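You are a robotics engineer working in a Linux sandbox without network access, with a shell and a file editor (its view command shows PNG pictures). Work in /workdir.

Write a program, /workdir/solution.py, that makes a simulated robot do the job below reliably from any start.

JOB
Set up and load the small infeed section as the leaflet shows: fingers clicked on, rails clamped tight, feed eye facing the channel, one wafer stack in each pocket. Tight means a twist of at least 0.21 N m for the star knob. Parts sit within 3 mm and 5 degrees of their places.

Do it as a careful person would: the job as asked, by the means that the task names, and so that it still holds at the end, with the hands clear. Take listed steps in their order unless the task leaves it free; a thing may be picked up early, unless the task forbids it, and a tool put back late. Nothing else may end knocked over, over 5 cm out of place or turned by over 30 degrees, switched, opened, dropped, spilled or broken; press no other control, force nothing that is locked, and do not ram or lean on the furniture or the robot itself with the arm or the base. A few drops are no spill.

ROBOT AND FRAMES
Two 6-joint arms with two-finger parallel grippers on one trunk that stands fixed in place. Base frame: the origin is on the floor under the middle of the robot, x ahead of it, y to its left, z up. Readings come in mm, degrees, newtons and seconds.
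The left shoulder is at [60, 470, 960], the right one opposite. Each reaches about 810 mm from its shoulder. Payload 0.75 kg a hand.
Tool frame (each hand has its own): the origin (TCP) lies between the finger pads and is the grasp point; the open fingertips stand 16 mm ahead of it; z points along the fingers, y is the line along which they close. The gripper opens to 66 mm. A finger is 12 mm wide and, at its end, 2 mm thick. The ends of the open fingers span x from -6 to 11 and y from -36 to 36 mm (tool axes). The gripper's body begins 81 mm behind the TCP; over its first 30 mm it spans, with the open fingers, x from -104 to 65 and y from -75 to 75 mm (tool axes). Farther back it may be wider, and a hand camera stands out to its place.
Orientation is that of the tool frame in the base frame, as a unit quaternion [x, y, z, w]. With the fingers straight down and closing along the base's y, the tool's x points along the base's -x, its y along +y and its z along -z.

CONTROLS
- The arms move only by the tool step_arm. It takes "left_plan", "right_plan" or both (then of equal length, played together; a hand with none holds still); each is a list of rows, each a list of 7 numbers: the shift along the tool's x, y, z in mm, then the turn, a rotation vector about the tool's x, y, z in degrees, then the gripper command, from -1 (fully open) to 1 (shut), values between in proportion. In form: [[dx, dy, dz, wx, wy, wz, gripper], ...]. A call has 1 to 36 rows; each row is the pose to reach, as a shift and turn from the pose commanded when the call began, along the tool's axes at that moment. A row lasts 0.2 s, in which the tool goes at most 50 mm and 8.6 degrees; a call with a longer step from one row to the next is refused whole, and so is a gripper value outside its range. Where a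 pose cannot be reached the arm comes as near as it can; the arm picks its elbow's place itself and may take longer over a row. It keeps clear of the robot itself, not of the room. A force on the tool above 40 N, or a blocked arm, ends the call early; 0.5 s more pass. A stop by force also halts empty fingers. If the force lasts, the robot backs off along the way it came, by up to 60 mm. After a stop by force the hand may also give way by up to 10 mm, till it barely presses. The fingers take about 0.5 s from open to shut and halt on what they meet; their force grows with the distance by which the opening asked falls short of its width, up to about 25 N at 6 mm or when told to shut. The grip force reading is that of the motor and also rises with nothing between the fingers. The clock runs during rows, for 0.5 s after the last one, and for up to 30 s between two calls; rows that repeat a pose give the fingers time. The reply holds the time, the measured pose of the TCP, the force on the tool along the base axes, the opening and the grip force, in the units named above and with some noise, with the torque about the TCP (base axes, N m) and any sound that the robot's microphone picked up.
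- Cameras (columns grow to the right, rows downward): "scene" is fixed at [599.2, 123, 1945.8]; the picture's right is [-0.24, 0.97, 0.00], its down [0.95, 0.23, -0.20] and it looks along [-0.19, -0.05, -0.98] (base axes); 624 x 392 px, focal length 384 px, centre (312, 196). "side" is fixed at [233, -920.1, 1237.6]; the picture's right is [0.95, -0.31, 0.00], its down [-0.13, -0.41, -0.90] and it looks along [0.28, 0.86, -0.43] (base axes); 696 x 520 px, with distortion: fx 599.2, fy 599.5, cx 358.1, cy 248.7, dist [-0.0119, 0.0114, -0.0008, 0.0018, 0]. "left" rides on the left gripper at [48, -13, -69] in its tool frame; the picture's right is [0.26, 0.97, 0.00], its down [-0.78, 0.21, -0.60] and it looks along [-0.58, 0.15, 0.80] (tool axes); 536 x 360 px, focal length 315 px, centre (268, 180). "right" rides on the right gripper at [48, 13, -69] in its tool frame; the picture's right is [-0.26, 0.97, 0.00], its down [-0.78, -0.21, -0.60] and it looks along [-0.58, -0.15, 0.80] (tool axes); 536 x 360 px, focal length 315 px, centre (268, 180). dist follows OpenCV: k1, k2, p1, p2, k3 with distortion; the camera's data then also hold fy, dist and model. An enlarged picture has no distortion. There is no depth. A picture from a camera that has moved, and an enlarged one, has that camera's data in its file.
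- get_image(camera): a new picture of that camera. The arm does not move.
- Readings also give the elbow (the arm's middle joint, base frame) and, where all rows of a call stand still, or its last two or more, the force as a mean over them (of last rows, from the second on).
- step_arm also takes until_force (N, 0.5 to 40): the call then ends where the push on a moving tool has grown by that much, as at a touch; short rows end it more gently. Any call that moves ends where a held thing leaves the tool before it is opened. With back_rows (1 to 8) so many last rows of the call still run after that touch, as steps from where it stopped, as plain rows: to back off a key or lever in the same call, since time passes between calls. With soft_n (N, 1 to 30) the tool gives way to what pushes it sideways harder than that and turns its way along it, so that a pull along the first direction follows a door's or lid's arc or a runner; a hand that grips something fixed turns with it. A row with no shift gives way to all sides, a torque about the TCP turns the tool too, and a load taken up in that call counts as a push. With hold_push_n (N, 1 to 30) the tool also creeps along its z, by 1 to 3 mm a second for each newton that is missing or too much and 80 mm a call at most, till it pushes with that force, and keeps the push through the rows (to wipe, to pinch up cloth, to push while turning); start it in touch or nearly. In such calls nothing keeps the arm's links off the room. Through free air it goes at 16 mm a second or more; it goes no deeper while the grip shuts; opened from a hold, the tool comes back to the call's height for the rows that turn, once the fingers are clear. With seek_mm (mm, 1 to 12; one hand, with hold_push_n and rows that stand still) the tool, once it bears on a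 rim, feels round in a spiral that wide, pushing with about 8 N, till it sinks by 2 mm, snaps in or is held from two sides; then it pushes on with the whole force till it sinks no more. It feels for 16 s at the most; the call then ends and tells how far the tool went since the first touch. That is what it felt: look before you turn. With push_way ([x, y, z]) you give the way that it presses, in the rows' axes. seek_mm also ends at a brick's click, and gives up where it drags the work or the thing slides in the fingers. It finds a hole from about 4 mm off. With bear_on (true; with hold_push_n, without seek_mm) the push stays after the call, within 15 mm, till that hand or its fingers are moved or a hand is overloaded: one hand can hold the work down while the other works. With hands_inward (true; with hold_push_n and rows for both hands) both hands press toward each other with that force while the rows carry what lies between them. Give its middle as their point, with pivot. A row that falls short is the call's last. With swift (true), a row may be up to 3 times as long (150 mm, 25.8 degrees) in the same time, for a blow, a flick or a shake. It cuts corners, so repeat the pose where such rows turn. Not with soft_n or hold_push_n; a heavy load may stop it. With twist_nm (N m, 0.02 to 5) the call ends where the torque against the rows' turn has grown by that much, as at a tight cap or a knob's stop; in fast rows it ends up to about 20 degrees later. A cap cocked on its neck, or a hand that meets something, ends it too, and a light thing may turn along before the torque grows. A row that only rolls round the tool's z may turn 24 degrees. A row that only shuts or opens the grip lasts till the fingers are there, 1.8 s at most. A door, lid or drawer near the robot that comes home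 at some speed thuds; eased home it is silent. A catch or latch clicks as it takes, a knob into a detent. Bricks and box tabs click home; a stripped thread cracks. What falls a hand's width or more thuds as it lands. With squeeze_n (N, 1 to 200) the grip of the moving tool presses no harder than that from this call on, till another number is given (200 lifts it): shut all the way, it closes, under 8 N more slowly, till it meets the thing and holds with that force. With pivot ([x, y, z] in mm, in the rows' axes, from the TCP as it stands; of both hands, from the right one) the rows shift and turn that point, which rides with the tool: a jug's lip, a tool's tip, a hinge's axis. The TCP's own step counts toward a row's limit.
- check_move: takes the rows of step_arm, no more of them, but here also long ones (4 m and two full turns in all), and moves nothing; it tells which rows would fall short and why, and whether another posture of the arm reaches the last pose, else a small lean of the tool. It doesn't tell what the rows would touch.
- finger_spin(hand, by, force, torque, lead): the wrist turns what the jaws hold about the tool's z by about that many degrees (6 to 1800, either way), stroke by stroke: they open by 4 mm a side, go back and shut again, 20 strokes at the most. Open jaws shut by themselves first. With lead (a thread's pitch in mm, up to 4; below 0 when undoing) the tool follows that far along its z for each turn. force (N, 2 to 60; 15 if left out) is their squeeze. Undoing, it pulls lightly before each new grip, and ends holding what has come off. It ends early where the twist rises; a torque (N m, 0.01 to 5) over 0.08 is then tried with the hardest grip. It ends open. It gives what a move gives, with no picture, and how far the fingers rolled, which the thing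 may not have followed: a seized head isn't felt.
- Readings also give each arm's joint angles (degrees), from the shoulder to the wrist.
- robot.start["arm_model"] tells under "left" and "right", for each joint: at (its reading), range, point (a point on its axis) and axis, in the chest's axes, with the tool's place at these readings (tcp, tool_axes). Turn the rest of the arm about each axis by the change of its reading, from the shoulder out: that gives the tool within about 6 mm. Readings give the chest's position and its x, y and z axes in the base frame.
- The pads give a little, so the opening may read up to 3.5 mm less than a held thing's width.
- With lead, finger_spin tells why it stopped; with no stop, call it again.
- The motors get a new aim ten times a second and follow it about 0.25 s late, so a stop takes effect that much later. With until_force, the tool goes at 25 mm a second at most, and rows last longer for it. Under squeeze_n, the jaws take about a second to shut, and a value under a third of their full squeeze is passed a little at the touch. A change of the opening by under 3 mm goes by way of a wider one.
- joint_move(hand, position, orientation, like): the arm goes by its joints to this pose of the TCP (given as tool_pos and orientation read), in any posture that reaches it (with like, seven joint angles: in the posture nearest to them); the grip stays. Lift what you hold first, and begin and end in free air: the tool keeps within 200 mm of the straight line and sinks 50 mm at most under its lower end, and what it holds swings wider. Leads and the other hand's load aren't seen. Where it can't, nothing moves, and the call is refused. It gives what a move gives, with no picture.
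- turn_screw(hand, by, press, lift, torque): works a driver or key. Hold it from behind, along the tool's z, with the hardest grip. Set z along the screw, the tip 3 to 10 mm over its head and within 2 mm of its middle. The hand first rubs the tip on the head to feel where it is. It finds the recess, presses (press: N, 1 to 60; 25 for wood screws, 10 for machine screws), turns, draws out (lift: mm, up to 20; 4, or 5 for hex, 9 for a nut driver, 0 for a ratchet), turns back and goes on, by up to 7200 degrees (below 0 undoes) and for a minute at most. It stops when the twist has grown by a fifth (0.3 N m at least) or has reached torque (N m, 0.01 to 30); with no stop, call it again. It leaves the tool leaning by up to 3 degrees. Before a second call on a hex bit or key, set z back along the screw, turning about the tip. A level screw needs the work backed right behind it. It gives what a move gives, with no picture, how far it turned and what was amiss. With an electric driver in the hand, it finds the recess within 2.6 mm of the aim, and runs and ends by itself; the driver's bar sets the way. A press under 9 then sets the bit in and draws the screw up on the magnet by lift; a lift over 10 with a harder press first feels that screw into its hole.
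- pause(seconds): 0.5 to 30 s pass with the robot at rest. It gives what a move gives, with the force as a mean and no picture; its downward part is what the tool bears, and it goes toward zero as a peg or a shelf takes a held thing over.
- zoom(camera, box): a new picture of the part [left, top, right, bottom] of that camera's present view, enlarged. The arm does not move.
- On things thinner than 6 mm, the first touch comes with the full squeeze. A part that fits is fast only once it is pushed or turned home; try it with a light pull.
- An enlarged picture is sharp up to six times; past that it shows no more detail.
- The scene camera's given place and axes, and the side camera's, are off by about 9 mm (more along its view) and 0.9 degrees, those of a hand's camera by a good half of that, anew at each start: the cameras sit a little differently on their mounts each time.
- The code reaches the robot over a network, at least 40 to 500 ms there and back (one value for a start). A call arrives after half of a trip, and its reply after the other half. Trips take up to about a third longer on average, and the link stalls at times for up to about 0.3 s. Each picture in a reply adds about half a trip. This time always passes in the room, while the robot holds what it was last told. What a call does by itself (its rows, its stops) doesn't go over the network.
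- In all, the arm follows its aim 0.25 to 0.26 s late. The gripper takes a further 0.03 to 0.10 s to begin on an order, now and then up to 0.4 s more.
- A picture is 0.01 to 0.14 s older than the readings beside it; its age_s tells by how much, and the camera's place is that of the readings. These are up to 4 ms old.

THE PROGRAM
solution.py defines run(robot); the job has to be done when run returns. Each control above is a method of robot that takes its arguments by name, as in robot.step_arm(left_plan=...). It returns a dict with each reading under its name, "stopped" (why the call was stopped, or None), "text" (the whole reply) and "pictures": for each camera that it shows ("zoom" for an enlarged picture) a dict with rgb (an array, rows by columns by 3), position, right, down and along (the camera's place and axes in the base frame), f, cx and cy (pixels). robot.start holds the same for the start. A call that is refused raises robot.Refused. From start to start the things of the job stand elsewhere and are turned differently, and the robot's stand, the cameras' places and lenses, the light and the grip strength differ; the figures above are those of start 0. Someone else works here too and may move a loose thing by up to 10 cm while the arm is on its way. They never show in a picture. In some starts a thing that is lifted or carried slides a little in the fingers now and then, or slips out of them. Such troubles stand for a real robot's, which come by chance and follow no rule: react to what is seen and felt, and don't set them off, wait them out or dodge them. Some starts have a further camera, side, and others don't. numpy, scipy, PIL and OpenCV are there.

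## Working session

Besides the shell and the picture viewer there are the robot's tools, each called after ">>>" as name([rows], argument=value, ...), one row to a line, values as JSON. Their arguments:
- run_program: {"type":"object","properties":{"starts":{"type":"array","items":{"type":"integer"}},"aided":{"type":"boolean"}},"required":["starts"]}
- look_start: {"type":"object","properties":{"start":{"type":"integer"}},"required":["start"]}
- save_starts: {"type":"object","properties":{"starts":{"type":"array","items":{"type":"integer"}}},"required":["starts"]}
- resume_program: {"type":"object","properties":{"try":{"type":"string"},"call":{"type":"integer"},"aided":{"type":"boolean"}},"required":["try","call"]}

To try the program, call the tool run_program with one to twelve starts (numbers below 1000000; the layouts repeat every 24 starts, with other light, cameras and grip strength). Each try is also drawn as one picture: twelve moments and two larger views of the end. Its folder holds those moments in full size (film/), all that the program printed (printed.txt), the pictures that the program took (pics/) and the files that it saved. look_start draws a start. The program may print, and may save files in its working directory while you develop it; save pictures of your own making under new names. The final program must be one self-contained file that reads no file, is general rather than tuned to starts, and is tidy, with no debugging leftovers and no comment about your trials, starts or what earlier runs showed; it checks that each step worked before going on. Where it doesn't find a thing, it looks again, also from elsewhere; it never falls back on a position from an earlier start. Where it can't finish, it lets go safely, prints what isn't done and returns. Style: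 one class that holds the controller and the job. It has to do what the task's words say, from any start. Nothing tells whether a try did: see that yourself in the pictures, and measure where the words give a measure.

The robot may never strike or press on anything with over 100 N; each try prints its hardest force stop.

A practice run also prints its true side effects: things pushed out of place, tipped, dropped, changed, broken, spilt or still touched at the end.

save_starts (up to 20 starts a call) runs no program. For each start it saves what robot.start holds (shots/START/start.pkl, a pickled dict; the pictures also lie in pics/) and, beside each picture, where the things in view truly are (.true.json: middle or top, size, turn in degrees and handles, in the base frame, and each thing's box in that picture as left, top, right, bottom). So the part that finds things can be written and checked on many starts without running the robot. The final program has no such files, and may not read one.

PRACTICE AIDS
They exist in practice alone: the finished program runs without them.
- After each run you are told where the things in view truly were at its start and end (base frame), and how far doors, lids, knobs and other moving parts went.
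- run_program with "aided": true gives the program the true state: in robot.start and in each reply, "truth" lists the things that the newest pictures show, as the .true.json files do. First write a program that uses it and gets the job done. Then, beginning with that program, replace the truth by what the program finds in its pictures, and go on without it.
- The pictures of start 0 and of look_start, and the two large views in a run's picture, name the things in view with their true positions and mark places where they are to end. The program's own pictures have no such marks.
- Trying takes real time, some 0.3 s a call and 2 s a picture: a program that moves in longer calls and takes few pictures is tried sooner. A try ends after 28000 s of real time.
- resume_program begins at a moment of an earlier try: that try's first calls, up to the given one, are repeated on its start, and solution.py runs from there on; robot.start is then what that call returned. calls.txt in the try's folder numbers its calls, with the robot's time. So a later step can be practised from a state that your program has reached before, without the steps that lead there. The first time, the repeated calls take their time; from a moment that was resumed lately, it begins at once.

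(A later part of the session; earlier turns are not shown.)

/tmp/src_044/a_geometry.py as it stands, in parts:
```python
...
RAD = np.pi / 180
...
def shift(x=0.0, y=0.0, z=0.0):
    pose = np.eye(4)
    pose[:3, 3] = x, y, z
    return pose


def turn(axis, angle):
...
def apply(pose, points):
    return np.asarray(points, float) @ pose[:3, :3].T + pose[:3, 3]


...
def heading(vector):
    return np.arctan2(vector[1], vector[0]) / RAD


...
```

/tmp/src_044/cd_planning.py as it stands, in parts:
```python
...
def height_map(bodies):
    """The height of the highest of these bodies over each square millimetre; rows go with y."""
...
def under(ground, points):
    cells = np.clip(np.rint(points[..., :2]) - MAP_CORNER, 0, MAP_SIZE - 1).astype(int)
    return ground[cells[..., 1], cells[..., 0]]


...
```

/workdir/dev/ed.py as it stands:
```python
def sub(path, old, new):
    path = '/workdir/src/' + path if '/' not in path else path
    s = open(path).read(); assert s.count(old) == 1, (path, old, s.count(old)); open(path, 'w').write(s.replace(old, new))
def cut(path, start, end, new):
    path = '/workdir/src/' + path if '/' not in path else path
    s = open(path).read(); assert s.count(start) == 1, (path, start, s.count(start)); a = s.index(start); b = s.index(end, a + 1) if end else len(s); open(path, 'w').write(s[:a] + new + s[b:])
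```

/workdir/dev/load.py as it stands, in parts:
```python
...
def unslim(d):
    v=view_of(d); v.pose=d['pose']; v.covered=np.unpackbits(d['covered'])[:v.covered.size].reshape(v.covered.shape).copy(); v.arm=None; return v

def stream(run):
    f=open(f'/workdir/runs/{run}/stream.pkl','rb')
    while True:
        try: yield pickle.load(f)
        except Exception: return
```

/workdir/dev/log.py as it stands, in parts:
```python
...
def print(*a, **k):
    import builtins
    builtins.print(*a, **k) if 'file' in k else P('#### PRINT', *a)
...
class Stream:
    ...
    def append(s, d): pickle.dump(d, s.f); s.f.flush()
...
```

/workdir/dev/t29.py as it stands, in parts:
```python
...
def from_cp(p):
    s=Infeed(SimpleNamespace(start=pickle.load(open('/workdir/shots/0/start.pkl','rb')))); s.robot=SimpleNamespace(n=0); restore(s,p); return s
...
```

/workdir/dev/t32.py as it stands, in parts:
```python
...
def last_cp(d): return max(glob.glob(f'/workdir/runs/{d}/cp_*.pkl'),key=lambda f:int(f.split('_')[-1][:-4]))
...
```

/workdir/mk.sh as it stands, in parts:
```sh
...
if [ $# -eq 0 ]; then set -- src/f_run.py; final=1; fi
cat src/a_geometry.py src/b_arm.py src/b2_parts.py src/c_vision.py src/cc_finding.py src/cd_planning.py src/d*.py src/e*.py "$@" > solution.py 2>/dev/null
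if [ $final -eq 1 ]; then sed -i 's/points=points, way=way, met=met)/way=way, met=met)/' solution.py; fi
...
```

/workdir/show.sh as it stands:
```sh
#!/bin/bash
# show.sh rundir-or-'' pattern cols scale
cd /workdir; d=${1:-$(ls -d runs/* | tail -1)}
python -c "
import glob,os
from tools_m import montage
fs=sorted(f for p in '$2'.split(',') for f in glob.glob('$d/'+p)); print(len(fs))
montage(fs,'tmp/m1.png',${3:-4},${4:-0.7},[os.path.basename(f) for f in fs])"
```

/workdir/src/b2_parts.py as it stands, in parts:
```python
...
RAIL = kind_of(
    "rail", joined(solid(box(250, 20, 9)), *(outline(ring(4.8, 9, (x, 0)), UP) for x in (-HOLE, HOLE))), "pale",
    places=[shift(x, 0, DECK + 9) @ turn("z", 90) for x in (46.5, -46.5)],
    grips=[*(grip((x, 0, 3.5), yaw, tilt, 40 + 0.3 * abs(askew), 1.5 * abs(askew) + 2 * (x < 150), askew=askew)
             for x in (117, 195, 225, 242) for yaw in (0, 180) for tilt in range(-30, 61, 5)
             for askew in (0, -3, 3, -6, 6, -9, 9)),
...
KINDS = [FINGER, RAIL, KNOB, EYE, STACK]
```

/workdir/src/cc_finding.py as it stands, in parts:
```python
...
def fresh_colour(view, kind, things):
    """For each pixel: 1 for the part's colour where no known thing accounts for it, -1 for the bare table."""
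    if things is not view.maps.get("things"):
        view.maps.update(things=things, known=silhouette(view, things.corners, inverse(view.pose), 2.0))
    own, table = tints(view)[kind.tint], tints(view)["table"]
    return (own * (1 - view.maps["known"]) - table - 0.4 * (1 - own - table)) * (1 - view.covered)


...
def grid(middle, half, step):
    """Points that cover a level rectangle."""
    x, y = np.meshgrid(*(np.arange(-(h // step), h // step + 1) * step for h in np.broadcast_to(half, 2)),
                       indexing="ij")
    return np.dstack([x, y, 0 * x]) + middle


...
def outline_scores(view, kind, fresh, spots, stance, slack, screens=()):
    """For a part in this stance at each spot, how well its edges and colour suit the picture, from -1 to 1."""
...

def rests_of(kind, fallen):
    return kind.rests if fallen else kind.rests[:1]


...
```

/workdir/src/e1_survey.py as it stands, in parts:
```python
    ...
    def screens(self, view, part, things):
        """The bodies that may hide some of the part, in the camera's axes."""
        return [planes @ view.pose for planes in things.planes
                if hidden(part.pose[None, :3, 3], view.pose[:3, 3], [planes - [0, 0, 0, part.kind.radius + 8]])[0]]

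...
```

```bash
cd /workdir && grep -n "PRINT\|stopped in\|UNDO\|force" runs/052_start156/out.txt | grep -v "torque against\|twist" | cut -c1-200 | head -40; echo; grep -n -B6 -A3 "stopped in.*force" runs/052_start154/out.txt | cut -c1-200 | head -30; sed -n '/def choose/,/^$/p;/def obstacle/,/^$/p' src/e2_choosing.py
```

```text
179:   ! [459 1136] ['stopped in row 15 (left hand): the held thing left the tool; the commanded pose is now the measured one']
180:#### PRINT Trying again: the rail slipped out of the left hand
212:   ! [563 1336] ['stopped in row 5 (left hand): the force on the tool passed its limit at 40 N (the readings are from after the stop); the commanded pose is now the mea']
283:#### PRINT Trying again: the knob does not go into its place
317:#### PRINT Trying again: the knob does not go into its place
351:#### PRINT Trying again: the knob does not go into its place
434:#### PRINT Trying again: the knob does not go into its place
466:#### PRINT Trying again: the knob does not go into its place
534:   ! [1447 3128] ['stopped in row 4 (left hand): the torque grew by the amount asked; the commanded pose is now the measured one']
537:   ! [1456 3141] ['stopped in row 3 (left hand): the torque grew by the amount asked; the commanded pose is now the measured one']
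540:   ! [1465 3153] ['stopped in row 3 (left hand): the torque grew by the amount asked; the commanded pose is now the measured one']
571:   ! [1557 3368] ['stopped in row 5 (right hand): the torque grew by the amount asked; the commanded pose is now the measured one']
617:   ! [1710 3688] ['stopped in row 3 (left hand): the torque grew by the amount asked; the commanded pose is now the measured one']
627:#### PRINT Trying again: the left hand did not get round the knob
633:#### PRINT Trying again: the left hand did not get round the knob
639:#### PRINT Trying again: the left hand did not get round the knob
695:   ! [1910 4159] ['stopped in row 3 (right hand): the torque grew by the amount asked; the commanded pose is now the measured one']
796:UNDO 1 span 51 tilt 0 grip 33.2 turned 2236 undone 15 35 back 4 | 38.1:0.07 36.4:0.12 34.4:0.13 32.3:0.16 30.6:0.16 28.5:0.10 26.7:0.23 24.8:0.28 23.0:0.32 20.9:0.31 19.3:0.34 17.4:0.40 15.5:0.41 
800:   ! [2194 4770] ['stopped in row 6 (left hand): the force on the tool passed its limit at 40 N (the readings are from after the stop); the commanded pose is now the mea']
802:   ! [2200 4778] ['stopped in row 7 (left hand): the force on the tool passed its limit at 40 N (the readings are from after the stop); the commanded pose is now the mea']
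804:   ! [2212 4796] ['stopped in row 2 (left hand): the force on the tool passed its limit at 40 N (the readings are from after the stop); the commanded pose is now the mea']
805:   ! [2215 4800] ['stopped in row 3 (left hand): the force on the tool passed its limit at 40 N (the readings are from after the stop); the commanded pose is now the mea']
806:   ! [2217 4803] ['stopped in row 5 (left hand): the force on the tool passed its limit at 40 N (the readings are from after the stop); the commanded pose is now the mea']
808:UNDO 2 span 26 tilt 10 grip 0.2 turned 2249 undone 0 0 back 0 | 37.8:0.17 35.8:-0.11 33.8:0.14 31.9:0.03 30.1:-0.01 28.0:-0.13 27.4:0.04 24.0:0.00 21.7:0.09 19.9:-0.06 17.7:-0.03 16.0:0.18 13.9:-0
815:UNDO 3 span 51 tilt 0 grip 32.9 turned 2231 undone 17 37 back 4 | 38.4:0.13 36.5:0.08 34.2:0.11 32.0:0.05 30.3:0.17 28.0:0.15 26.6:0.19 24.4:0.16 22.5:0.17 21.1:0.32 19.0:0.29 17.2:0.37 15.2:0.31 

468-   locate v193 l knob True merit 0.89 sup 0.89 n 219 [503.2 235.2 815.9] yaw -46.9 tilt 0.9 moved [ 0.1 -0.2 -0.3]   OFF [0.3 0.1 0.7] yaw -46.8 tilt 0.8
469-   locate v194 l knob True merit 0.90 sup 0.90 n 220 [503.1 235.3 815.7] yaw -81.8 tilt 0.8 moved [-0.  -0.1 -0.1]   OFF [0.2 0.2 0.6] yaw -81.7 tilt 0.8
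470-UNDO 2 span 51 tilt 0 grip 21.0 turned 2264 undone 18 39 back 4 | 38.1:0.13 36.0:0.03 34.3:0.09 31.9:0.01 30.1:0.12 28.1:0.15 26.2:0.10 24.2:0.09 22.2:0.10 20.2:0.09 18.3:0.15 16.6:0.12 14.7:0.23 
471-   withdraw [1343 2950] [42.0] [(43.5, 43.2)]
472-   locate v195 r knob True merit 0.94 sup 0.94 n 198 [503.6 -76.7 817.1] yaw 67.8 tilt 0.3 moved [1.1 0.7 0.6]   OFF [1.2 0.2 1.8] yaw 67.9 tilt 0.2
473-   locate v196 r knob True merit 0.93 sup 0.93 n 220 [503.  -76.8 816.9] yaw 67.5 tilt 0.2 moved [-0.6 -0.2 -0.2]   OFF [0.6 0.1 1.6] yaw 67.6 tilt 0.2
474:   ! [1354 2974] ['stopped in row 3 (right hand): the force on the tool passed its limit at 40 N (the readings are from after the stop); the commanded pose is now the me']
475-   locate v197 r knob True merit 0.91 sup 0.91 n 223 [503.  -76.8 816.8] yaw 70.2 tilt 0.2 moved [-0.   0.  -0.1]   OFF [0.6 0.1 1.5] yaw 70.3 tilt 0.2
476-   locate v198 r knob True merit 0.97 sup 0.97 n 221 [503.1 -77.2 817.2] yaw 54.6 tilt 0.3 moved [ 0.1 -0.4  0.4]   OFF [ 0.7 -0.3  1.9] yaw 54.7 tilt 0.3
477-   locate v199 r knob True merit 0.91 sup 0.91 n 219 [502.9 -76.9 816.9] yaw 70.7 tilt 0.2 moved [-0.1 -0.1  0. ]   OFF [0.5 0.  1.6] yaw 70.8 tilt 0.2
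    def obstacle(self, part):
        """The loose part, if there is one, that keeps the hands from this one."""
        cost = self.awkwardness(part, self.things(part))
        for other in self.parts if cost > 15 else ():
            if (other.place is None and other.kind is not RAIL and other.shifts < 2
                    and np.linalg.norm((other.pose - part.pose)[:3, 3]) < 150 + part.kind.radius
                    and self.awkwardness(part, self.things(part, other)) < cost - 8
                    and self.awkwardness(other, self.things(other)) < cost - 8):
                return other
        return None

    def choose(self, kind):
        """The next place to fill, and the loose part that suits it best with the other places in mind."""
        parts, places = self.loose(kind), self.open_places(kind)
        if kind is RAIL:
            return min(parts, key=lambda rail: self.awkwardness(rail, self.things(rail)) + 5 * rail.trouble), places[0]
        self.ground = ground_of(self.things())
        ends = [self.ways_at(kind, place, kind.grips).costs for place in places]
        table = np.zeros((len(places), len(parts)))
        for k, part in enumerate(parts):
            self.ground = ground_of(self.things(part))
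            start = self.ways(kind, part.pose, kind.grips).costs
            table[:, k] = [min((start + end).min(), start.min() + end.min() + DETOUR_COST, HOPELESS) for end in ends]
            table[0, k] += min(start.min(), HOPELESS) + 5 * part.trouble
            table[:, k] -= [9 * HOPELESS * (distance(pose_of(part.pose[:3, 3], place), place) < 30)
                            for place in self.bed @ np.array(kind.places)[places]]
        return parts[linear_sum_assignment(table)[1][0]], places[0]
```

```bash
cd /workdir && sed -n '200,262p' runs/052_start156/out.txt | grep -v CHECKPOINT | sed 's/array//g; s/  */ /g' | cut -c1-190; echo ...; sed -n '284,480p' runs/052_start156/out.txt | grep "ROUTE\|lower\|PRINT" | sed 's/array//g; s/  */ /g' | cut -c1-150 | awk 'NR%1==0' | head -48; sed -n '620,645p' runs/052_start156/out.txt | sed 's/array//g; s/  */ /g' | cut -c1-170
```

```text
 held v101 39.9 0.90 [ 0.2 0. -0.6 0.5 -0. -0.1] 0.89 [ 0.2 0. -0.7 0.6 0. -0.1] TRUE d [-7.7 -2.7 -1.6] -0.3 t0
 held v102 39.7 0.91 [ 0.1 -0. -0. 0. -0.6 -0.3] 0.90 [ 0.2 -0. 0. -0. -0.8 -0.4] TRUE d [-7.4 -1.2 -0.2] -0.0 t0
 rub 0.9 (([ 5.2, 2.5, 12.6]), 3.8) (([ 2.5, -2.5, 12.8]), 5.8) -> (([ 3.7, 3.5, 12.8]), 0.6) (([ 1.5, -1.7, 13.1]), 1.1)
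 rub 2.0 (([ 4.5, 3.4, 12.5]), 2.6) (([ 2. , -1.9, 12.8]), 2.3) -> (([ 4.3, 2.8, 12.7]), 2.3) (([ 1.4, -2.1, 13. ]), -0.8)
 lower [537 1290] False (([ 0.3, 1.9, 31.4]), -5.2) (([-0.8, -3.8, 30.8]), -8.9) -> (([ 5. , 2.9, 12.2]), 3.9) (([ 2.3, -2.1, 12.6]), 9.4)
 held v103 40.0 0.88 [ 0.3 -0. -0.7 0.4 0.2 0.1] 0.89 [ 0.3 -0.1 -0.8 0.6 0.2 0.1] TRUE d [-7.2 -2.4 -1.6] -0.6 t0
 held v104 39.7 0.92 [ 0.2 -0. -0. 0.1 -0.8 -0.2] 0.90 [ 0.3 -0. 0. 0.2 -1. -0.2] TRUE d [-7.9 -1.6 -0.9] -0.3 t0
 rub 0.9 (([ 4.1, 2.5, 12.7]), 3.2) (([ 2.3, -2.5, 12.7]), 8.6) -> (([ 4.1, 2.5, 13. ]), 1.5) (([ 1.3, -2.3, 13. ]), -1.0)
 rub 2.0 (([ 5.6, 2.4, 12.9]), 1.8) (([ 3. , -2.3, 13.3]), 0.7) -> (([ 3.4, 2.2, 12.7]), -1.1) (([ 1.1, -2.6, 13. ]), -2.5)
 lower [552 1318] False (([ 1.1, 1.9, 31.9]), -0.8) (([-1. , -3.3, 31.3]), -7.6) -> (([ 4.6, 1.7, 12.5]), 1.7) (([ 5.3, -2.6, 12.8]), 10.4)
 held v105 40.1 0.86 [0.1 0.4 0.7 0. 0. 0.7] 0.86 [ 0. 0.5 1. -0. 0.1 0.7] TRUE d [-7.5 -3.5 0.6] -0.6 t0
 held v106 39.8 0.96 [ 0.5 -0. -0. 0.2 -0.8 -0.5] 0.96 [ 0.6 -0. 0. 0.6 -1.1 -0.5] TRUE d [-8.1 -0.9 -1. ] -0.0 t0
 ! [563 1336] ['stopped in row 5 (left hand): the force on the tool passed its limit at 40 N (the readings are from after the stop); the commanded pose is now the mea']
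 rub 0.9 (([ 0.9, -5.5, 13.9]), -3.5) (([ 4.4, -8.7, 13. ]), -0.6) -> (([ 0.6, -0. , 12.1]), -2.6) (([ 0.5, -2.7, 13. ]), -0.1)
 rub 2.0 (([ 5.6, -0.4, 12.1]), 3.5) (([ 2.7, -2.3, 12.8]), 1.3) -> (([0.4, 2.8, 5.9]), -4.7) (([-0.1, 1. , 8.8]), -1.8)
 lower [569 1350] True (([-0.3, 1.7, 27.8]), -4.8) (([ 0.5, -1.9, 34.3]), -3.6) -> (([1.7, 1.8, 0.2]), -3.3) (([0.1, 0.1, 0.3]), -0.6)
 ! [570 1351] ['heard: pop']
 ! [571 1354] ['heard: pop']
 withdraw [571 1354] [40.3, 39.9] [(46.0, 46.3), (54.0, 53.9)]
 locate v107 l rail True merit 0.75 sup 0.81 n 170 [ 593.8 -123. 793.4] yaw 89.9 tilt 0.1 moved [ 0.2 -3.3 0.1] TRUE d [-7.2 -3. -1.6] -0.1 t0 OFF [-2. 0.3 0.1] yaw -0.1 tilt 0.0
 locate v108 r rail True merit 0.82 sup 0.82 n 99 [ 593.2 -121.9 793.4] yaw 90.0 tilt 0.1 moved [-0.6 1.1 -0.1] TRUE d [-7.8 -1.9 -1.6] -0.0 t0 OFF [-0.9 0.9 0.1] yaw -0.0 tilt 0.0
 locate v109 r finger True merit 0.83 sup 0.83 n 292 [ 547.6 -277. 795. ] yaw -91.2 tilt 0.5 moved [0.2 0.7 1. ] TRUE d [-7.4 -1. -2. ] 0.8 t0 OFF [ 0. -0.1 1.1] yaw 178.8 tilt 0.4
 ! [582 1380] ['heard: snap']
 click [583 1381] True 1 [0.5 0.2 1.4] [-16.7, -6.6, 1.2] pops 2
 locate v110 l finger True merit 0.88 sup 0.88 n 343 [547.6 113.6 796.4] yaw -91.1 tilt 1.1 moved [-0. -0.2 0.2] TRUE d [-7.4 -0.4 -0.6] -1.1 t0 OFF [0.6 0.1 2.6] yaw 178.9 tilt 1.1
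 ! [594 1407] ['heard: snap']
 click [595 1408] True 1 [ 1.1 -0.7 2.1] [-2.3, 2.4, 4.5] pops 1
 locate v111 l rail True merit 0.71 sup 0.86 n 114 [ 400.3 -125.5 748.8] yaw 89.8 tilt 0.0 moved [-1.3 -0.2 -0. ] TRUE d [-8.7 -1.5 -0.2] -0.2 t0 
 locate v112 r rail True merit 0.77 sup 0.88 n 106 [ 401.4 -123.6 748.8] yaw 90.0 tilt 0.0 moved [1.1 2. 0. ] TRUE d [-7.6 0.4 -0.2] 0.0 t0 
 take [610 1447] [(39.7, 33.4, ([-2.9, 1.1, 0.5, -0.1, -0.1, 0.1])), (39.7, 33.0, ([-0.6, -0.1, -0.1, 0.1, -0.1, 0.2]))]
 bed v113 False 0.85 54 local [-0.11 0.31 0.28] learnt [0. 0. 0.]
 bed v114 True 0.93 61 local [-0.01 -0.05 -0.61] learnt [-0.03 -0.02 -0.09]
 held v115 39.7 0.72 [-0.3 0.1 -0.8 -0.1 -1. 0.2] 0.89 [ 6.7 0.2 -2.1 -1.4 -1. 0.5] TRUE d [-7.7 -1.8 -0.9] -0.1 t1
 held v116 39.7 0.84 [ 0.7 -0.1 -0.1 0.1 -0. -0.4] 0.84 [ 1. -0.1 -0.4 -0.2 -0.1 -0.4] TRUE d [-8.2 -1.5 2.8] 0.3 t1
 rub 0.9 (([ 2.7, 1.9, 15.1]), 2.2) (([ 2. , -2.9, 13.4]), 3.5) -> (([ 3.3, 1.5, 15.2]), -1.5) (([ 1.5, -3.2, 13.8]), 0.5)
 rub 2.0 (([ 3.5, 1.4, 15.1]), 5.5) (([ 2.8, -3.2, 13.6]), 2.9) -> (([ 2.7, 2.3, 15.1]), -2.8) (([ 2.2, -2.2, 13.8]), 0.1)
 lower [631 1488] False (([ 2.1, 2.4, 31.7]), -1.0) (([-0.1, -2.3, 31.5]), -4.4) -> (([ 4.3, 2. , 15. ]), 3.2) (([ 3. , -2.4, 13.6]), 1.2)
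 held v117 39.7 0.86 [-0.1 -0.1 -0.2 0.1 -0.4 0.3] 0.87 [ 0. -0.1 -0.3 0.4 -0.4 0.2] TRUE d [-8. -2. -0.3] -0.3 t1
 held v118 39.7 0.80 [-0.2 -0. -0. -0.1 -0.8 -0.1] 0.80 [-0.1 -0. 0. -0.3 -1. -0.1] TRUE d [-7.8 -1.3 0.5] -0.0 t1
 rub 0.9 (([ 2.2, 2.1, 15.1]), 3.2) (([ 1.4, -1.7, 13.6]), 7.3) -> (([ 2.6, 1.5, 15.1]), -2.2) (([ 1.6, -2.2, 13.7]), 1.6)
 rub 2.0 (([ 2.8, 1.5, 15.1]), -2.1) (([ 2. , -2.2, 13.8]), 4.8) -> (([ 2.4, 1. , 15.1]), -3.2) (([ 2.2, -2.5, 13.9]), 1.7)
 lower [645 1516] False (([ 0.4, 2.5, 30.9]), -1.6) (([ 1. , -1.5, 32.5]), -4.5) -> (([ 2.6, 1. , 15. ]), -0.4) (([ 2.4, -2.6, 13.7]), 3.9)
 held v119 39.7 0.88 [ 0.3 0. -0.3 -0. -0.5 0.3] 0.89 [ 0.8 -0. -0.7 0.8 -0.5 0.1] TRUE d [-7.4 -1.1 -0.5] -0.3 t1
 held v120 39.7 0.74 [ 0.3 -0. 0. -0.1 -1.3 -0.5] 0.74 [ 2.6 -0.1 0.2 0.3 -1.5 -0.6] TRUE d [-8.1 -1. 2.1] 0.3 t1
 rub 0.9 (([ 2.1, 1.8, 15.2]), 2.2) (([ 0.9, -1.5, 13.7]), 4.5) -> (([ 2.4, 1.3, 15.7]), -3.7) (([ 1.8, -1.7, 14. ]), -1.8)
 rub 2.0 (([ 2.9, 1.4, 15.2]), 2.3) (([ 2.2, -1.6, 13.7]), 1.5) -> (([ 1.7, 2.5, 14.4]), -0.8) (([ 0.8, -0.8, 13.2]), -2.2)
 rub 0.9 (([ 2.1, 2.2, 14. ]), 12.4) (([ 2.1, -0.5, 12.2]), 9.5) -> (([ 1.5, 2.2, 14.5]), -0.2) (([ 0.7, -0.5, 13. ]), 2.1)
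 lower [662 1553] True (([ 0.9, 2.1, 31.2]), -0.8) (([ 0.5, -1.8, 31.6]), -4.5) -> (([0.8, 2.3, 2.3]), -3.7) (([-0.1, -0.4, 1. ]), -3.5)
 withdraw [664 1556] [39.8, 39.8] [(54.0, 53.7), (54.0, 53.8)]
 locate v121 l rail True merit 0.78 sup 0.78 n 99 [ 499.8 -120.7 793.6] yaw 89.9 tilt 0.1 moved [-1.3 0.2 0.1] TRUE d [-8.2 -1.7 -1.4] -0.1 t0 OFF [0.2 1.3 0.1] yaw -0.1 tilt 0.0
 locate v122 r rail True merit 0.59 sup 0.76 n 92 [ 499.8 -119.7 793.6] yaw 90.1 tilt 0.1 moved [-0. 1. 0.] TRUE d [-8.2 -0.7 -1.4] 0.1 t0 OFF [1.2 1.3 0.1] yaw 0.1 tilt 0.0
 ROUTE [668 1562] knob [585. 208. 752.] left tilt 40 head -68 w 29.5 [0. 0. 7.] -> 0 [594. 35. 815.] tilt 40 head -13 [1. 4.77]
 locate v123 l knob True merit 0.79 sup 0.81 n 277 [583.9 204.8 751.7] yaw -156.1 tilt 0.1 moved [-1. -2.7 -0.5] TRUE d [-6.1 -1.2 -1.3] 2.8 t0 
 take [680 1591] [(28.3, 33.2, ([-0. , -0.1, 0.3, -0. , -0. , -0.2]))]
 bed v124 False 0.00 0 local [-0. 0. 0.] learnt [0. 0. 0.]
 held v125 28.3 0.58 [ 4.3 1.2 -0.2 0.3 -0.1 1.1] 0.84 [ 5.4 0.3 -3.3 0.9 -0.7 1.6] TRUE d [-6.2 0.1 -1.5] 1.3 t1
 rub 0.9 (([ 1.3, -0.4, 10.9]), 5.7) -> (([ 2.1, -0.7, 11. ]), -3.2)
 rub 2.0 (([ 1.5, -0.7, 10.7]), 3.8) -> (([ 1.4, 0.1, 11.1]), -3.3)
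 lower [692 1612] False (([ 1.1, -0.3, 17.3]), -5.9) -> (([ 1.4, -0. , 10.8]), 2.7)
...
 lower [754 1719] False (([ 2.2, -3.4, 10.1]), -4.4) -> (([ 1.9, -1.8, 2.7]), 2.5)
 ROUTE [756 1723] knob [422. 203. 752.] left tilt 40 head 37 w 29.5 [0. 0. 7.] -> 0 [594. 35. 815.] tilt 40 head -13 [1.15 4.77]
 lower [777 1762] False (([ 0.8, -0.7, 15.7]), -5.1) -> (([ 1.3, -0.8, 11.5]), 4.3)
 lower [789 1778] False (([ 1. , -0.3, 17.5]), -6.6) -> (([ 1.5, -1.4, 11.5]), 5.4)
 lower [801 1794] False (([ 1.1, -0.1, 16.7]), -3.9) -> (([ 1.2, -0.6, 11.5]), 5.8)
 lower [811 1808] False (([ 0.3, -0.4, 13.8]), -4.3) -> (([ 1.8, -0.8, 12.2]), -1.4)
 lower [823 1824] False (([ 0.7, 1. , 13.6]), -5.9) -> (([ 0.5, -0.4, 12. ]), 4.0)
 lower [835 1840] False (([ 0.8, 0.2, 17.7]), 0.1) -> (([ 1.1, -0.9, 12. ]), 6.7)
#### PRINT Trying again: the knob does not go into its place
 lower [843 1862] False (([ 4. , -1.6, 10. ]), -3.3) -> (([ 3.2, -2.8, 3.5]), 1.7)
 ROUTE [845 1865] knob [346. 407. 751.] left tilt 40 head 79 w 29.5 [0. 0. 7.] -> 0 [594. 35. 815.] tilt 40 head -13 [1.43 4.77]
 lower [869 1911] False (([ 1.1, -1. , 16.4]), 3.2) -> (([ 1.4, -1.3, 11.8]), 5.9)
 lower [878 1924] False (([-0. , 0. , 15.3]), -2.5) -> (([ 1. , -1.9, 11.9]), 6.5)
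 lower [888 1938] False (([ 0.2, 0.1, 14.6]), -6.5) -> (([ 0.5, -0.8, 11.7]), 5.1)
 lower [898 1952] False (([ 0.4, 0.3, 14.8]), -3.6) -> (([ 0.4, -1.3, 11.8]), 4.3)
 lower [907 1965] False (([-0.6, -0.3, 14.6]), -5.6) -> (([ 0.8, -0.3, 11.9]), 3.7)
 lower [917 1978] False (([-0.4, -0.1, 13.7]), -5.5) -> (([ 0.8, -1.8, 12.1]), 8.8)
#### PRINT Trying again: the knob does not go into its place
 lower [929 2014] False (([15.3, -4.3, 30.3]), 2.6) -> (([ 4.6, -1.7, 4.9]), 2.6)
 ROUTE [1027 2343] knob [334. -13. 753.] left tilt 40 head -34 w 29.5 [0. 0. 7.] -> 0 [594. 35. 815.] tilt 40 head -13 [1.03 4.77]
 lower [1050 2396] False (([ 0.1, 0.2, 16.1]), -5.7) -> (([ 1.5, -2. , 11. ]), 3.3)
 lower [1061 2411] False (([-0.5, 0.2, 15.3]), -5.8) -> (([ 0.9, -0.8, 11. ]), 3.5)
 lower [1071 2425] False (([-0.4, -0.3, 13.1]), 4.2) -> (([ 0.1, -1.7, 11. ]), 5.0)
 lower [1083 2442] False (([ 0.1, 0.7, 14.7]), -5.2) -> (([ 1.6, -0.9, 11.1]), 3.4)
 lower [1096 2459] False (([-0.6, 0.2, 12.1]), 1.4) -> (([ 0.5, -0.8, 11.1]), 4.6)
 lower [1107 2474] False (([-0.4, -0. , 12.8]), 1.9) -> (([ 0.9, -1. , 11. ]), 4.3)
#### PRINT Trying again: the knob does not go into its place
 lower [1112 2486] True (([ 4.3, -2.9, 9.9]), -3.3) -> (([ 4.4, -2.1, 2.1]), 2.0)
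 ROUTE [1114 2489] knob [377. 39. 752.] left tilt 40 head 7 w 29.5 [0. 0. 7.] -> 0 [594. 35. 815.] tilt 40 head -13 [1.05 4.77]
 lower [1139 2532] False (([ 0.8, -0.3, 13.3]), -6.4) -> (([ 1.9, -1.7, 11.1]), 6.4)
 lower [1151 2549] False (([-0.1, -0.2, 11.6]), 3.3) -> (([ 1.2, -1.8, 11.4]), 3.7)
 lower [1163 2566] False (([ 0.3, -0.3, 12.9]), -4.0) -> (([ 1.3, -0.9, 11.6]), 5.4)
 lower [1174 2581] False (([-0.1, 0.7, 12.8]), -4.9) -> (([ 1.2, -0.6, 11.7]), 4.1)
 lower [1185 2603] False (([ 0.2, 0.2, 15.5]), -1.1) -> (([ 1. , -1. , 13.6]), 0.8)
 lower [1196 2625] False (([-0.2, -1.1, 15.4]), -0.7) -> (([ 0.7, -1.6, 12.5]), 0.2)
#### PRINT Trying again: the knob does not go into its place
 lower [1204 2648] False (([ 6.1, -2.7, 10.6]), -1.1) -> (([ 4.4, -3.3, 2.7]), 1.2)
 ROUTE [1206 2651] knob [388. -41. 752.] left tilt 40 head -9 w 29.5 [0. 0. 7.] -> 0 [594. 35. 815.] tilt 40 head -13 [3.98 4.77]
 lower [1231 2693] False (([ 1. , -1.3, 14.3]), -5.5) -> (([ 1. , -3. , 12.9]), -0.8)
 swing [1718 3701] 36..54 -> 54 pace 3.0 z 77.9 [ 0.7 2.1 -0.4] 29.0 33.6 0.29
 locate v241 l knob True merit 0.83 sup 0.83 n 225 [501.3 35.9 816.5] yaw -63.5 tilt 0.6 moved [-0.4 0.1 0.2] OFF [0.1 1.1 1.3] yaw -63.4 tilt 0.6
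 withdraw [1722 3708] [42.0] [(43.5, 43.2)]
CHECKPOINT ['1 x knob not in place', '1 x eye not in place', '6 x stack not in place'] 1722 3707.6
 ROUTE [1722 3708] knob [684. 128. 752.] left tilt 54 head 120 w 30.0 [ 0. 3. 12.] -> None [387. -21. 752.] tilt 54 head 171 [9.99 2.27]
 locate v242 l knob True merit 0.75 sup 0.84 n 232 [685.9 128.2 750.3] yaw 30.8 tilt 0.1 moved [ 1.6 -0.1 -1.3] 
 take [1735 3738] [(44.2, 0.0, ([ 38.9, -7.4, -14.7, 1.5, 3. , 1.9]))]
#### PRINT Trying again: the left hand did not get round the knob
CHECKPOINT ['1 x knob not in place', '1 x eye not in place', '6 x stack not in place'] 1735 3737.7
 withdraw [1737 3741] [44.2] [(44.0, 44.2)]
 ROUTE [1737 3741] knob [686. 128. 750.] left tilt 39 head -20 w 30.0 [ 0. -2. 13.] -> None [377. -91. 752.] tilt 39 head -73 [16.46 1.23]
 locate v243 l knob True merit 0.86 sup 0.88 n 256 [686.6 128.2 750. ] yaw -122.7 tilt 0.1 moved [ 0.6 -0. -0.3] 
 take [1752 3765] [(44.2, 0.1, ([-5.1, -0.2, -1.8, -0. , -0.7, 0.1]))]
#### PRINT Trying again: the left hand did not get round the knob
CHECKPOINT ['1 x knob not in place', '1 x eye not in place', '6 x stack not in place'] 1752 3765.2
 withdraw [1754 3768] [44.2] [(44.0, 44.2)]
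 ROUTE [1754 3768] knob [687. 128. 750.] left tilt 54 head 122 w 30.0 [ 0. 3. 12.] -> None [387. -21. 752.] tilt 54 head 171 [10.39 2.27]
 locate v244 l knob True merit 0.74 sup 0.83 n 237 [686.2 127.9 749.9] yaw 30.7 tilt 0.1 moved [-0.3 -0.3 -0.1] 
 take [1768 3798] [(44.2, 0.1, ([ 4. , -2.1, -1.2, 0.4, 0.4, 0.5]))]
#### PRINT Trying again: the left hand did not get round the knob
CHECKPOINT ['1 x knob not in place', '1 x eye not in place', '6 x stack not in place'] 1768 3797.7
 withdraw [1770 3801] [44.2] [(44.0, 44.2)]
 locate v246 l eye True merit 0.83 sup 0.83 n 304 [612.7 237.1 753.8] yaw 120.7 tilt 0.1 moved [ 1.3 0.4 -0.9] [0. 0. 0. 0.] 
 locate v247 l knob True merit 0.80 sup 0.84 n 241 [683. 127.7 750.8] yaw 30.7 tilt 0.0 moved [ 1.6 -1. -0.8] 
 scan v245 [1774 3809] left [ 325. 138. 1054.] missing [0, 0, 0, 0, 6] cpu 4.1
 locate v249 r stack True merit 0.87 sup 0.90 n 183 [ 328.1 -532.7 762.6] yaw 165.0 tilt 0.1 moved [ 0.6 0.5 -0. ] TRUE d [-6.9 -1.7 -1.4] 3.0 t0 
```

```bash
cd /workdir && sed -n '467,512p' runs/052_start156/out.txt | grep -v "CHECKPOINT\|swing" | sed 's/array//g; s/  */ /g' | cut -c1-170; grep -h " bed v" runs/052_start156/out.txt | sed 's/  */ /g' | cut -c1-90 | sed -n 8,26p; ls runs/052_start156 | grep "v12[4-9]\|v13[0-3]"
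```

```text
 rub 0.9 (([ 5.3, -1.5, 2.7]), 3.3) -> (([ 4.9, -3. , 2.5]), 0.4)
 rub 2.0 (([ 4.5, -3.1, 2.8]), 1.8) -> (([ 4.4, -3.4, 2.5]), -0.7)
 lower [1204 2648] False (([ 6.1, -2.7, 10.6]), -1.1) -> (([ 4.4, -3.3, 2.7]), 1.2)
 withdraw [1206 2651] [28.8] [(43.5, 43.8)]
 ROUTE [1206 2651] knob [388. -41. 752.] left tilt 40 head -9 w 29.5 [0. 0. 7.] -> 0 [594. 35. 815.] tilt 40 head -13 [3.98 4.77]
 locate v210 l knob True merit 0.76 sup 0.78 n 154 [391.5 -42. 754.4] yaw 82.8 tilt 0.0 moved [ 3.9 -1. 2.6] TRUE d [20.5 -4. 1.4] -5.6 t71 
 take [1219 2675] [(28.8, 32.8, ([-1.5, -0.3, -0.1, 0.1, -0.3, -0. ]))]
 bed v211 False 0.00 0 local [ 0. -0. 0.] learnt [0. 0. 0.]
 held v212 28.8 0.80 [ 1. -0.5 -0.7 0. -0.5 -0.5] 0.90 [ 1.2 -0.7 -1.3 1.5 -0.3 0.3] 
 rub 0.9 (([ 1.4, -2.6, 11.4]), 8.5) -> (([ 2.2, -3.1, 11.8]), -2.2)
 rub 2.0 (([ 1.8, -3. , 11.5]), 5.6) -> (([ 2.2, -4.3, 11.9]), -3.7)
 lower [1231 2693] False (([ 1. , -1.3, 14.3]), -5.5) -> (([ 1. , -3. , 12.9]), -0.8)
 held v213 28.7 0.88 [-0. -0. -0. -0. 0.2 0.2] 0.89 [-0. -0.1 -0.1 0.2 0.3 0.6] 
 rub 0.9 (([ 0.6, -2. , 11.7]), 6.3) -> (([ 0.8, -0.1, 12.1]), -4.1)
 rub 2.0 (([ 2., -1., 12.]), 1.7) -> (([-0.6, 0.6, 8.6]), -3.0)
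 lower [1243 2709] True (([ 0.2, -0.8, 16.9]), -3.6) -> (([-0.4, 0.2, 8.1]), 11.7)
 withdraw [1246 2715] [28.7] [(43.5, 43.7)]
 locate v214 l knob True merit 0.86 sup 0.86 n 280 [593.8 35.9 823.9] yaw 49.9 tilt 0.3 moved [0.7 1.1 1.6] OFF [-0.4 1.1 8.9] yaw 49.9 tilt 0.2
 locate v215 l knob True merit 0.81 sup 0.81 n 270 [594. 35.8 823.6] yaw -100.8 tilt 0.4 moved [ 0.2 -0.1 -0.4] OFF [-0.1 1. 8.5] yaw -100.7 tilt 0.3
 bed v095 False 0.78 40 local [-0.36 0.18 -0.79] learnt [0. 0. 0.]
 bed v096 True 0.65 125 local [0.08 0.02 0.31] learnt [ 0. -0.01 0.04]
 bed v113 False 0.85 54 local [-0.11 0.31 0.28] learnt [0. 0. 0.]
 bed v114 True 0.93 61 local [-0.01 -0.05 -0.61] learnt [-0.03 -0.02 -0.09]
 bed v124 False 0.00 0 local [-0. 0. 0.] learnt [0. 0. 0.]
 bed v132 False 0.00 0 local [-0. 0. 0.] learnt [0. 0. 0.]
 bed v140 False 0.00 0 local [-0. 0. -0.] learnt [0. 0. 0.]
 bed v195 False 0.00 0 local [ 0. -0. 0.] learnt [0. 0. 0.]
 bed v203 False 0.00 0 local [-0. -0. 0.] learnt [0. 0. 0.]
 bed v211 False 0.00 0 local [ 0. -0. 0.] learnt [0. 0. 0.]
 bed v222 True 0.73 128 local [-0.04 -0.5 -0.73] learnt [-0.17 -0.16 -0.22]
 bed v232 True 0.74 112 local [-0.89 -0.59 -0.13] learnt [-0.27 -0.18 -0.07]
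 bed v268 False 1.00 18 local [ 0.56 0. -0.17] learnt [0. 0. 0.]
 bed v280 True 0.81 104 local [-0.82 -0.06 0.26] learnt [-0.08 -0.02 -0.03]
 bed v284 False 0.96 50 local [-0. -0.03 0.61] learnt [0. 0. 0.]
 bed v288 False 0.81 31 local [-0.42 -0.15 -0.07] learnt [0. 0. 0.]
 bed v292 False 1.00 10 local [0.35 0.02 0.42] learnt [0. 0. 0.]
 bed v296 False 0.94 31 local [0.11 0.04 0.12] learnt [0. 0. 0.]
 bed v301 False 0.90 40 local [1.04 0.33 0.02] learnt [0. 0. 0.]
v124_bed.jpg
v125_held.jpg
v126_held.jpg
v127_held.jpg
v128_held.jpg
v129_held.jpg
v130_held.jpg
v131_knob.jpg
v132_bed.jpg
v133_held.jpg
```

```bash
cd /workdir && sed -n '/def sight_bed/,/def calibrate/p' src/d_control.py; ./show.sh runs/052_start156 'v124*,v125*,v128*,v130*' 2 1
```

```text
    def sight_bed(self, view):
        """Learns from what the picture shows of the bed; tells whether the bed was there."""
        arm = view.arm
        parts = [(part, part.pose) for part in self.parts]
        if arm.part:
            parts.append((arm.part, self.tool(arm) @ arm.hold))
        bodies = [apply(pose, np.concatenate(part.kind.shape.corners)) for part, pose in parts]
        view = copy.copy(view)
        view.covered = view.covered | silhouette(view, bodies, inverse(view.pose), 3.0)
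        guess, rates = self.expected(arm, view.joints)
        blur = spread(0.5, 0.15, inverse(guess))
        fit = search(view, BED, guess, rates @ self.doubt @ rates.T + 4 * blur)
        seen = fit.support > 0.5 and fit.count > 60
        if seen:
            self.learn(arm, view.joints, fit, blur)
        return seen

    def sight_table(self, view):
        """Notes the hue that the table round the bed has in this camera."""
        points = grid(self.bed[:3, 3], (200, 450), 20).reshape(-1, 3)
        uv = pixels(view, apply(inverse(view.pose), points[shown(view, points, placed(BED_BULK, self.bed).planes)]))
        tones = np.log(np.array([lookup(view.rgb[..., k], uv) for k in range(3)]).T + 12)
        view.arm.hues += [tone - tone[1] for tone in tones if tone[2] > tone[0] + 0.05]
        if view.arm.hues:
            view.arm.hue = np.median(view.arm.hues, axis=0).astype(np.float32)

    def viewpoints(self, arm, target, away, lowest=865):
        """Free tool poses from which the hand's camera looks at the target past the jaws."""
        spot = apply(self.mount(arm), away * unit(np.array([0, -0.27, 1])))
        outward = heading(target - shoulder(arm.name))
        turns = (turn("z", outward + swing) @ turn("y", 180 - tilt) @ turn("z", roll)
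                 for swing, tilt, roll in itertools.product((-45, 0, 45), (-25, -10, 15, 35), range(-150, 151, 30)))
        poses = np.array([pose_of(target - axes[:3, :3] @ spot, axes) for axes in turns])
        joints = joints_for(arm.name, poses) - arm.errors[:6]
        return [pose for pose in poses[(joint_room(joints) > 6) & (abs(joints[:, 3]) < 80)]
                if pose[2, 3] > lowest and self.lack(arm, pose)[-1] < -10]

    def calibrate(self, arm):
4
```

View /workdir/tmp/m1.png

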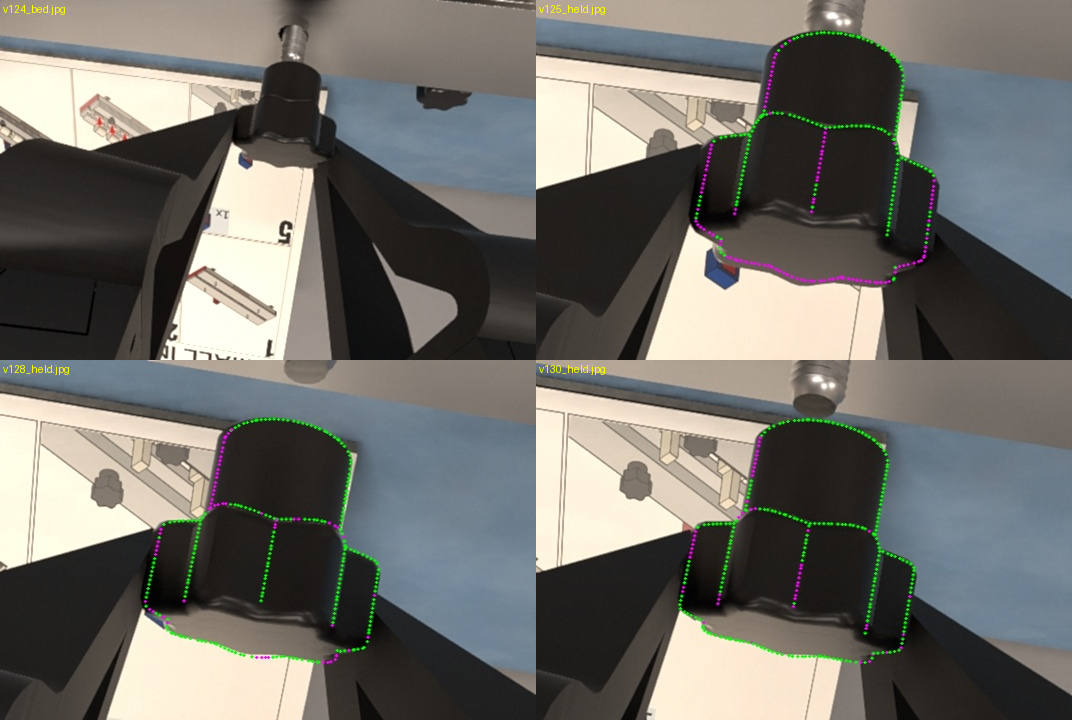

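```bash
cd /workdir && cp -r src old/src_052 && cat > /tmp/e.py <<'EOF'
exec(open('/workdir/dev/ed.py').read())
sub('cc_finding.py', '''def rests_of(kind, fallen):''', '''def fallen_rail_poses(sight, spots, things):
    """The same for a rail that may lie askew, with its ends on whatever is under them."""
    (view, fresh, screens), heights, found = sight, height_map(things), []
    sole, pitches = grid([0, 0, 0], (245, 14), 14), np.arange(-9, 10)
    rises = np.sin(pitches * RAD)[:, None] * sole[:, 0, 0]
    for yaw in np.arange(54, 127, 1.5):
        tops = under(heights, spots[:, None, None] + apply(turn("z", yaw), sole)).max(2)
        middles = (tops[:, None] - rises).max(2)
        lowest = (middles + 0.3 * abs(pitches)).argmin(1)
        for k in np.unique(lowest):
            feet = np.c_[spots[:, :2], middles[:, k]][lowest == k]
            stance = turn("z", yaw) @ turn("y", -pitches[k]) @ RAIL.rests[0]
            scores = outline_scores(view, RAIL, fresh, feet, stance, 4.5, screens)
            found.append((scores.max(), shift(*feet[scores.argmax()]) @ stance))
    return sorted(found, key=lambda find: -find[0])


def rests_of(kind, fallen):''')
EOF
python /tmp/e.py; cat dev/t32.py | cut -c1-220 | head -20; cat > dev/t56.py <<'EOF'
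exec(open('/workdir/dev/t32.py').read().split("\nif __name")[0])
run=sys.argv[1]; s=from_cp(last_cp(run)); K={k.name:k for k in KINDS}; ims=[]
for d in stream(run):
    if d['what']=='wide' and int(sys.argv[2])<=d['n']<=int(sys.argv[3]):
        v=unslim(d); v.hue=d['hue']; s.bed=d['bed']; s.parts=[SimpleNamespace(kind=K[k],pose=T) for k,T in d['parts']]
        things=s.things(); fresh=fresh_colour(v,RAIL,things); t=time.time(); out=[]
        for spots in np.array_split(grid(s.bed[:3, 3] - [150, 0, 0], (150, 200), 5).reshape(-1, 3), 4):
            part=SimpleNamespace(kind=RAIL,pose=shift(*spots.mean(0)))
            sc,T=fallen_rail_poses((v,fresh,s.screens(v,part,things)),spots,things)[0]
            out.append('%.2f %s y%.0f p%.0f'%(sc,T[:3,3].round(),heading(T[:,0]),T[2,0]/RAD))
        print(d['n'],sum(k=='rail' for k,T in d['parts']),' | '.join(out),'%.1fs'%(time.time()-t))
EOF
python dev/t56.py 052_start159 75 99
```

```text
exec(open('/workdir/dev/t29.py').read().split("if __name__")[0])
def last_cp(d): return max(glob.glob(f'/workdir/runs/{d}/cp_*.pkl'),key=lambda f:int(f.split('_')[-1][:-4]))
def gname(g): return 'x%.0f tilt %.0f head %.0f'%(apply(g.pose,PAD)[0],angle_between(g.pose[:3,2],-UP),heading(-g.pose[:,0]))
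if __name__=='__main__':
  for d in ('028_start0','028_start9'):
    s=from_cp(last_cp(d)); print(d,s.bed[:3,3],[a.errors[:6] for a in s.arms])
    for part in s.loose(RAIL):
        for place in s.open_places(RAIL):
            ch=s.rail_grips(part,place); print(part.pose[:3,3],heading(part.pose[:,0]),place,[(round(c,1),gname(g)) for c,g in ch])
            for arm,flip in zip(s.arms,FLIPS[::3]):
                grips=[SimpleNamespace(pose=flip@g.pose,width=g.width,cost=g.cost) for g in RAIL.grips]
                for T in (part.pose,s.bed@RAIL.places[place]):
                    c=holds(arm,s.ground,RAIL,T,grips)[0]; g=grips[c.argmin()]; print('    ',arm.name,c.min().round(1),gname(g),s.joints_at(arm,T@g.pose).round())
  s=from_cp('runs/028_start9/cp_319.pkl'); part=min(s.loose(RAIL),key=lambda r:sum(c for c,_ in s.rail_grips(r,0))); ch=s.rail_grips(part,0)
  for arm,(c,g) in zip(s.arms,ch):
    T=s.bed@RAIL.places[0]@g.pose; print(gname(g),c,s.joints_at(arm,T).round())
    for op in (46,50,54):
        pts=apply(T,hand_points(arm.name,op)); print(op,[min((pts@pl[:,:3].T+pl[:,3]).max(1).min() for pl in placed(p.kind.shape,p.pose).planes).round(1) for p in s.parts if p.kind is FINGER],pose_costs(arm,s.ground,np.a
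75 1 0.18 [ 215. -127.  749.] y90 p0 | 0.26 [ 336. -121.  766.] y70 p-3 | 0.42 [375. -82. 749.] y88 p0 | 0.19 [445.  27. 812.] y90 p4 9.5s
80 2 0.19 [235. 143. 766.] y87 p3 | 0.31 [350. -82. 783.] y70 p4 | 0.37 [365. -32. 784.] y69 p4 | 0.24 [430. 138. 795.] y70 p0 11.2s
81 1 0.04 [275. -27. 749.] y92 p0 | 0.15 [355. -33. 774.] y74 p5 | 0.16 [365. -38. 777.] y70 p6 | 0.11 [500. -17. 830.] y90 p0 9.8s
85 1 0.03 [276. 152. 816.] y122 p9 | 0.05 [ 340. -156.  774.] y126 p-6 | 0.08 [376. -42. 766.] y88 p0 | 0.12 [456.   8. 795.] y87 p0 10.6s
86 1 0.03 [276. -22. 749.] y75 p0 | 0.05 [350.  87. 774.] y70 p6 | 0.05 [415.  92. 807.] y70 p9 | 0.09 [506. 133. 830.] y68 p-1 10.4s
88 1 0.04 [266.  -6. 822.] y54 p-9 | 0.08 [355. -43. 777.] y68 p6 | 0.11 [370. -13. 790.] y68 p9 | 0.09 [490.  72. 827.] y82 p7 11.9s
89 1 0.13 [226. 223. 749.] y88 p0 | 0.04 [285.  -6. 759.] y105 p-2 | 0.03 [375.  44. 796.] y126 p-9 | 0.05 [506.  68. 830.] y84 p0 11.2s
90 1 0.01 [ 266. -163.  822.] y126 p9 | 0.08 [ 345. -161.  774.] y126 p-6 | 0.06 [ 360. -151.  775.] y120 p-6 | 0.05 [505.  -7. 830.] y96 p0 8.8s
91 1 0.07 [ 205. -177.  749.] y90 p0 | 0.20 [355. -33. 774.] y74 p6 | 0.29 [365. -72. 766.] y90 p0 | 0.11 [440.  18. 795.] y90 p0 9.3s
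92 1 0.01 [271. 132. 820.] y126 p9 | 0.02 [341. 138. 766.] y104 p0 | 0.09 [396. -27. 766.] y88 p0 | 0.09 [471.   9. 813.] y92 p-4 9.0s
93 1 0.25 [221. -82. 749.] y88 p0 | 0.46 [345. -98. 774.] y70 p6 | 0.51 [365. -33. 777.] y70 p6 | 0.19 [435. 132. 807.] y68 p9 9.3s
94 1 0.01 [276. 114. 818.] y54 p-9 | 0.02 [350.  87. 776.] y66 p6 | 0.05 [426.  43. 795.] y84 p0 | 0.06 [495. 152. 824.] y64 p9 10.5s
95 1 0.12 [231.  23. 749.] y88 p0 | 0.35 [355. -63. 774.] y70 p6 | 0.41 [370. -23. 778.] y70 p7 | 0.31 [431. 163. 795.] y75 p0 9.7s
96 1 0.06 [ 216. -158.  834.] y115 p8 | 0.10 [356. -82. 766.] y93 p0 | 0.13 [381. -82. 766.] y87 p0 | 0.06 [ 501. -117.  829.] y76 p1 8.9s
97 1 0.16 [211. 223. 749.] y88 p0 | 0.20 [355. -73. 774.] y70 p6 | 0.27 [370. -33. 778.] y70 p7 | 0.24 [436. 143. 795.] y68 p0 8.8s
98 1 0.01 [251. 182. 824.] y126 p9 | 0.11 [355. -83. 774.] y72 p6 | 0.14 [426. 143. 795.] y76 p0 | 0.14 [436. 173. 795.] y75 p0 7.9s
99 1 0.21 [ 216. -177.  749.] y90 p0 | 0.28 [356. -27. 766.] y75 p0 | 0.37 [365. -33. 777.] y70 p6 | 0.10 [476.  13. 795.] y88 p0 7.0s
```

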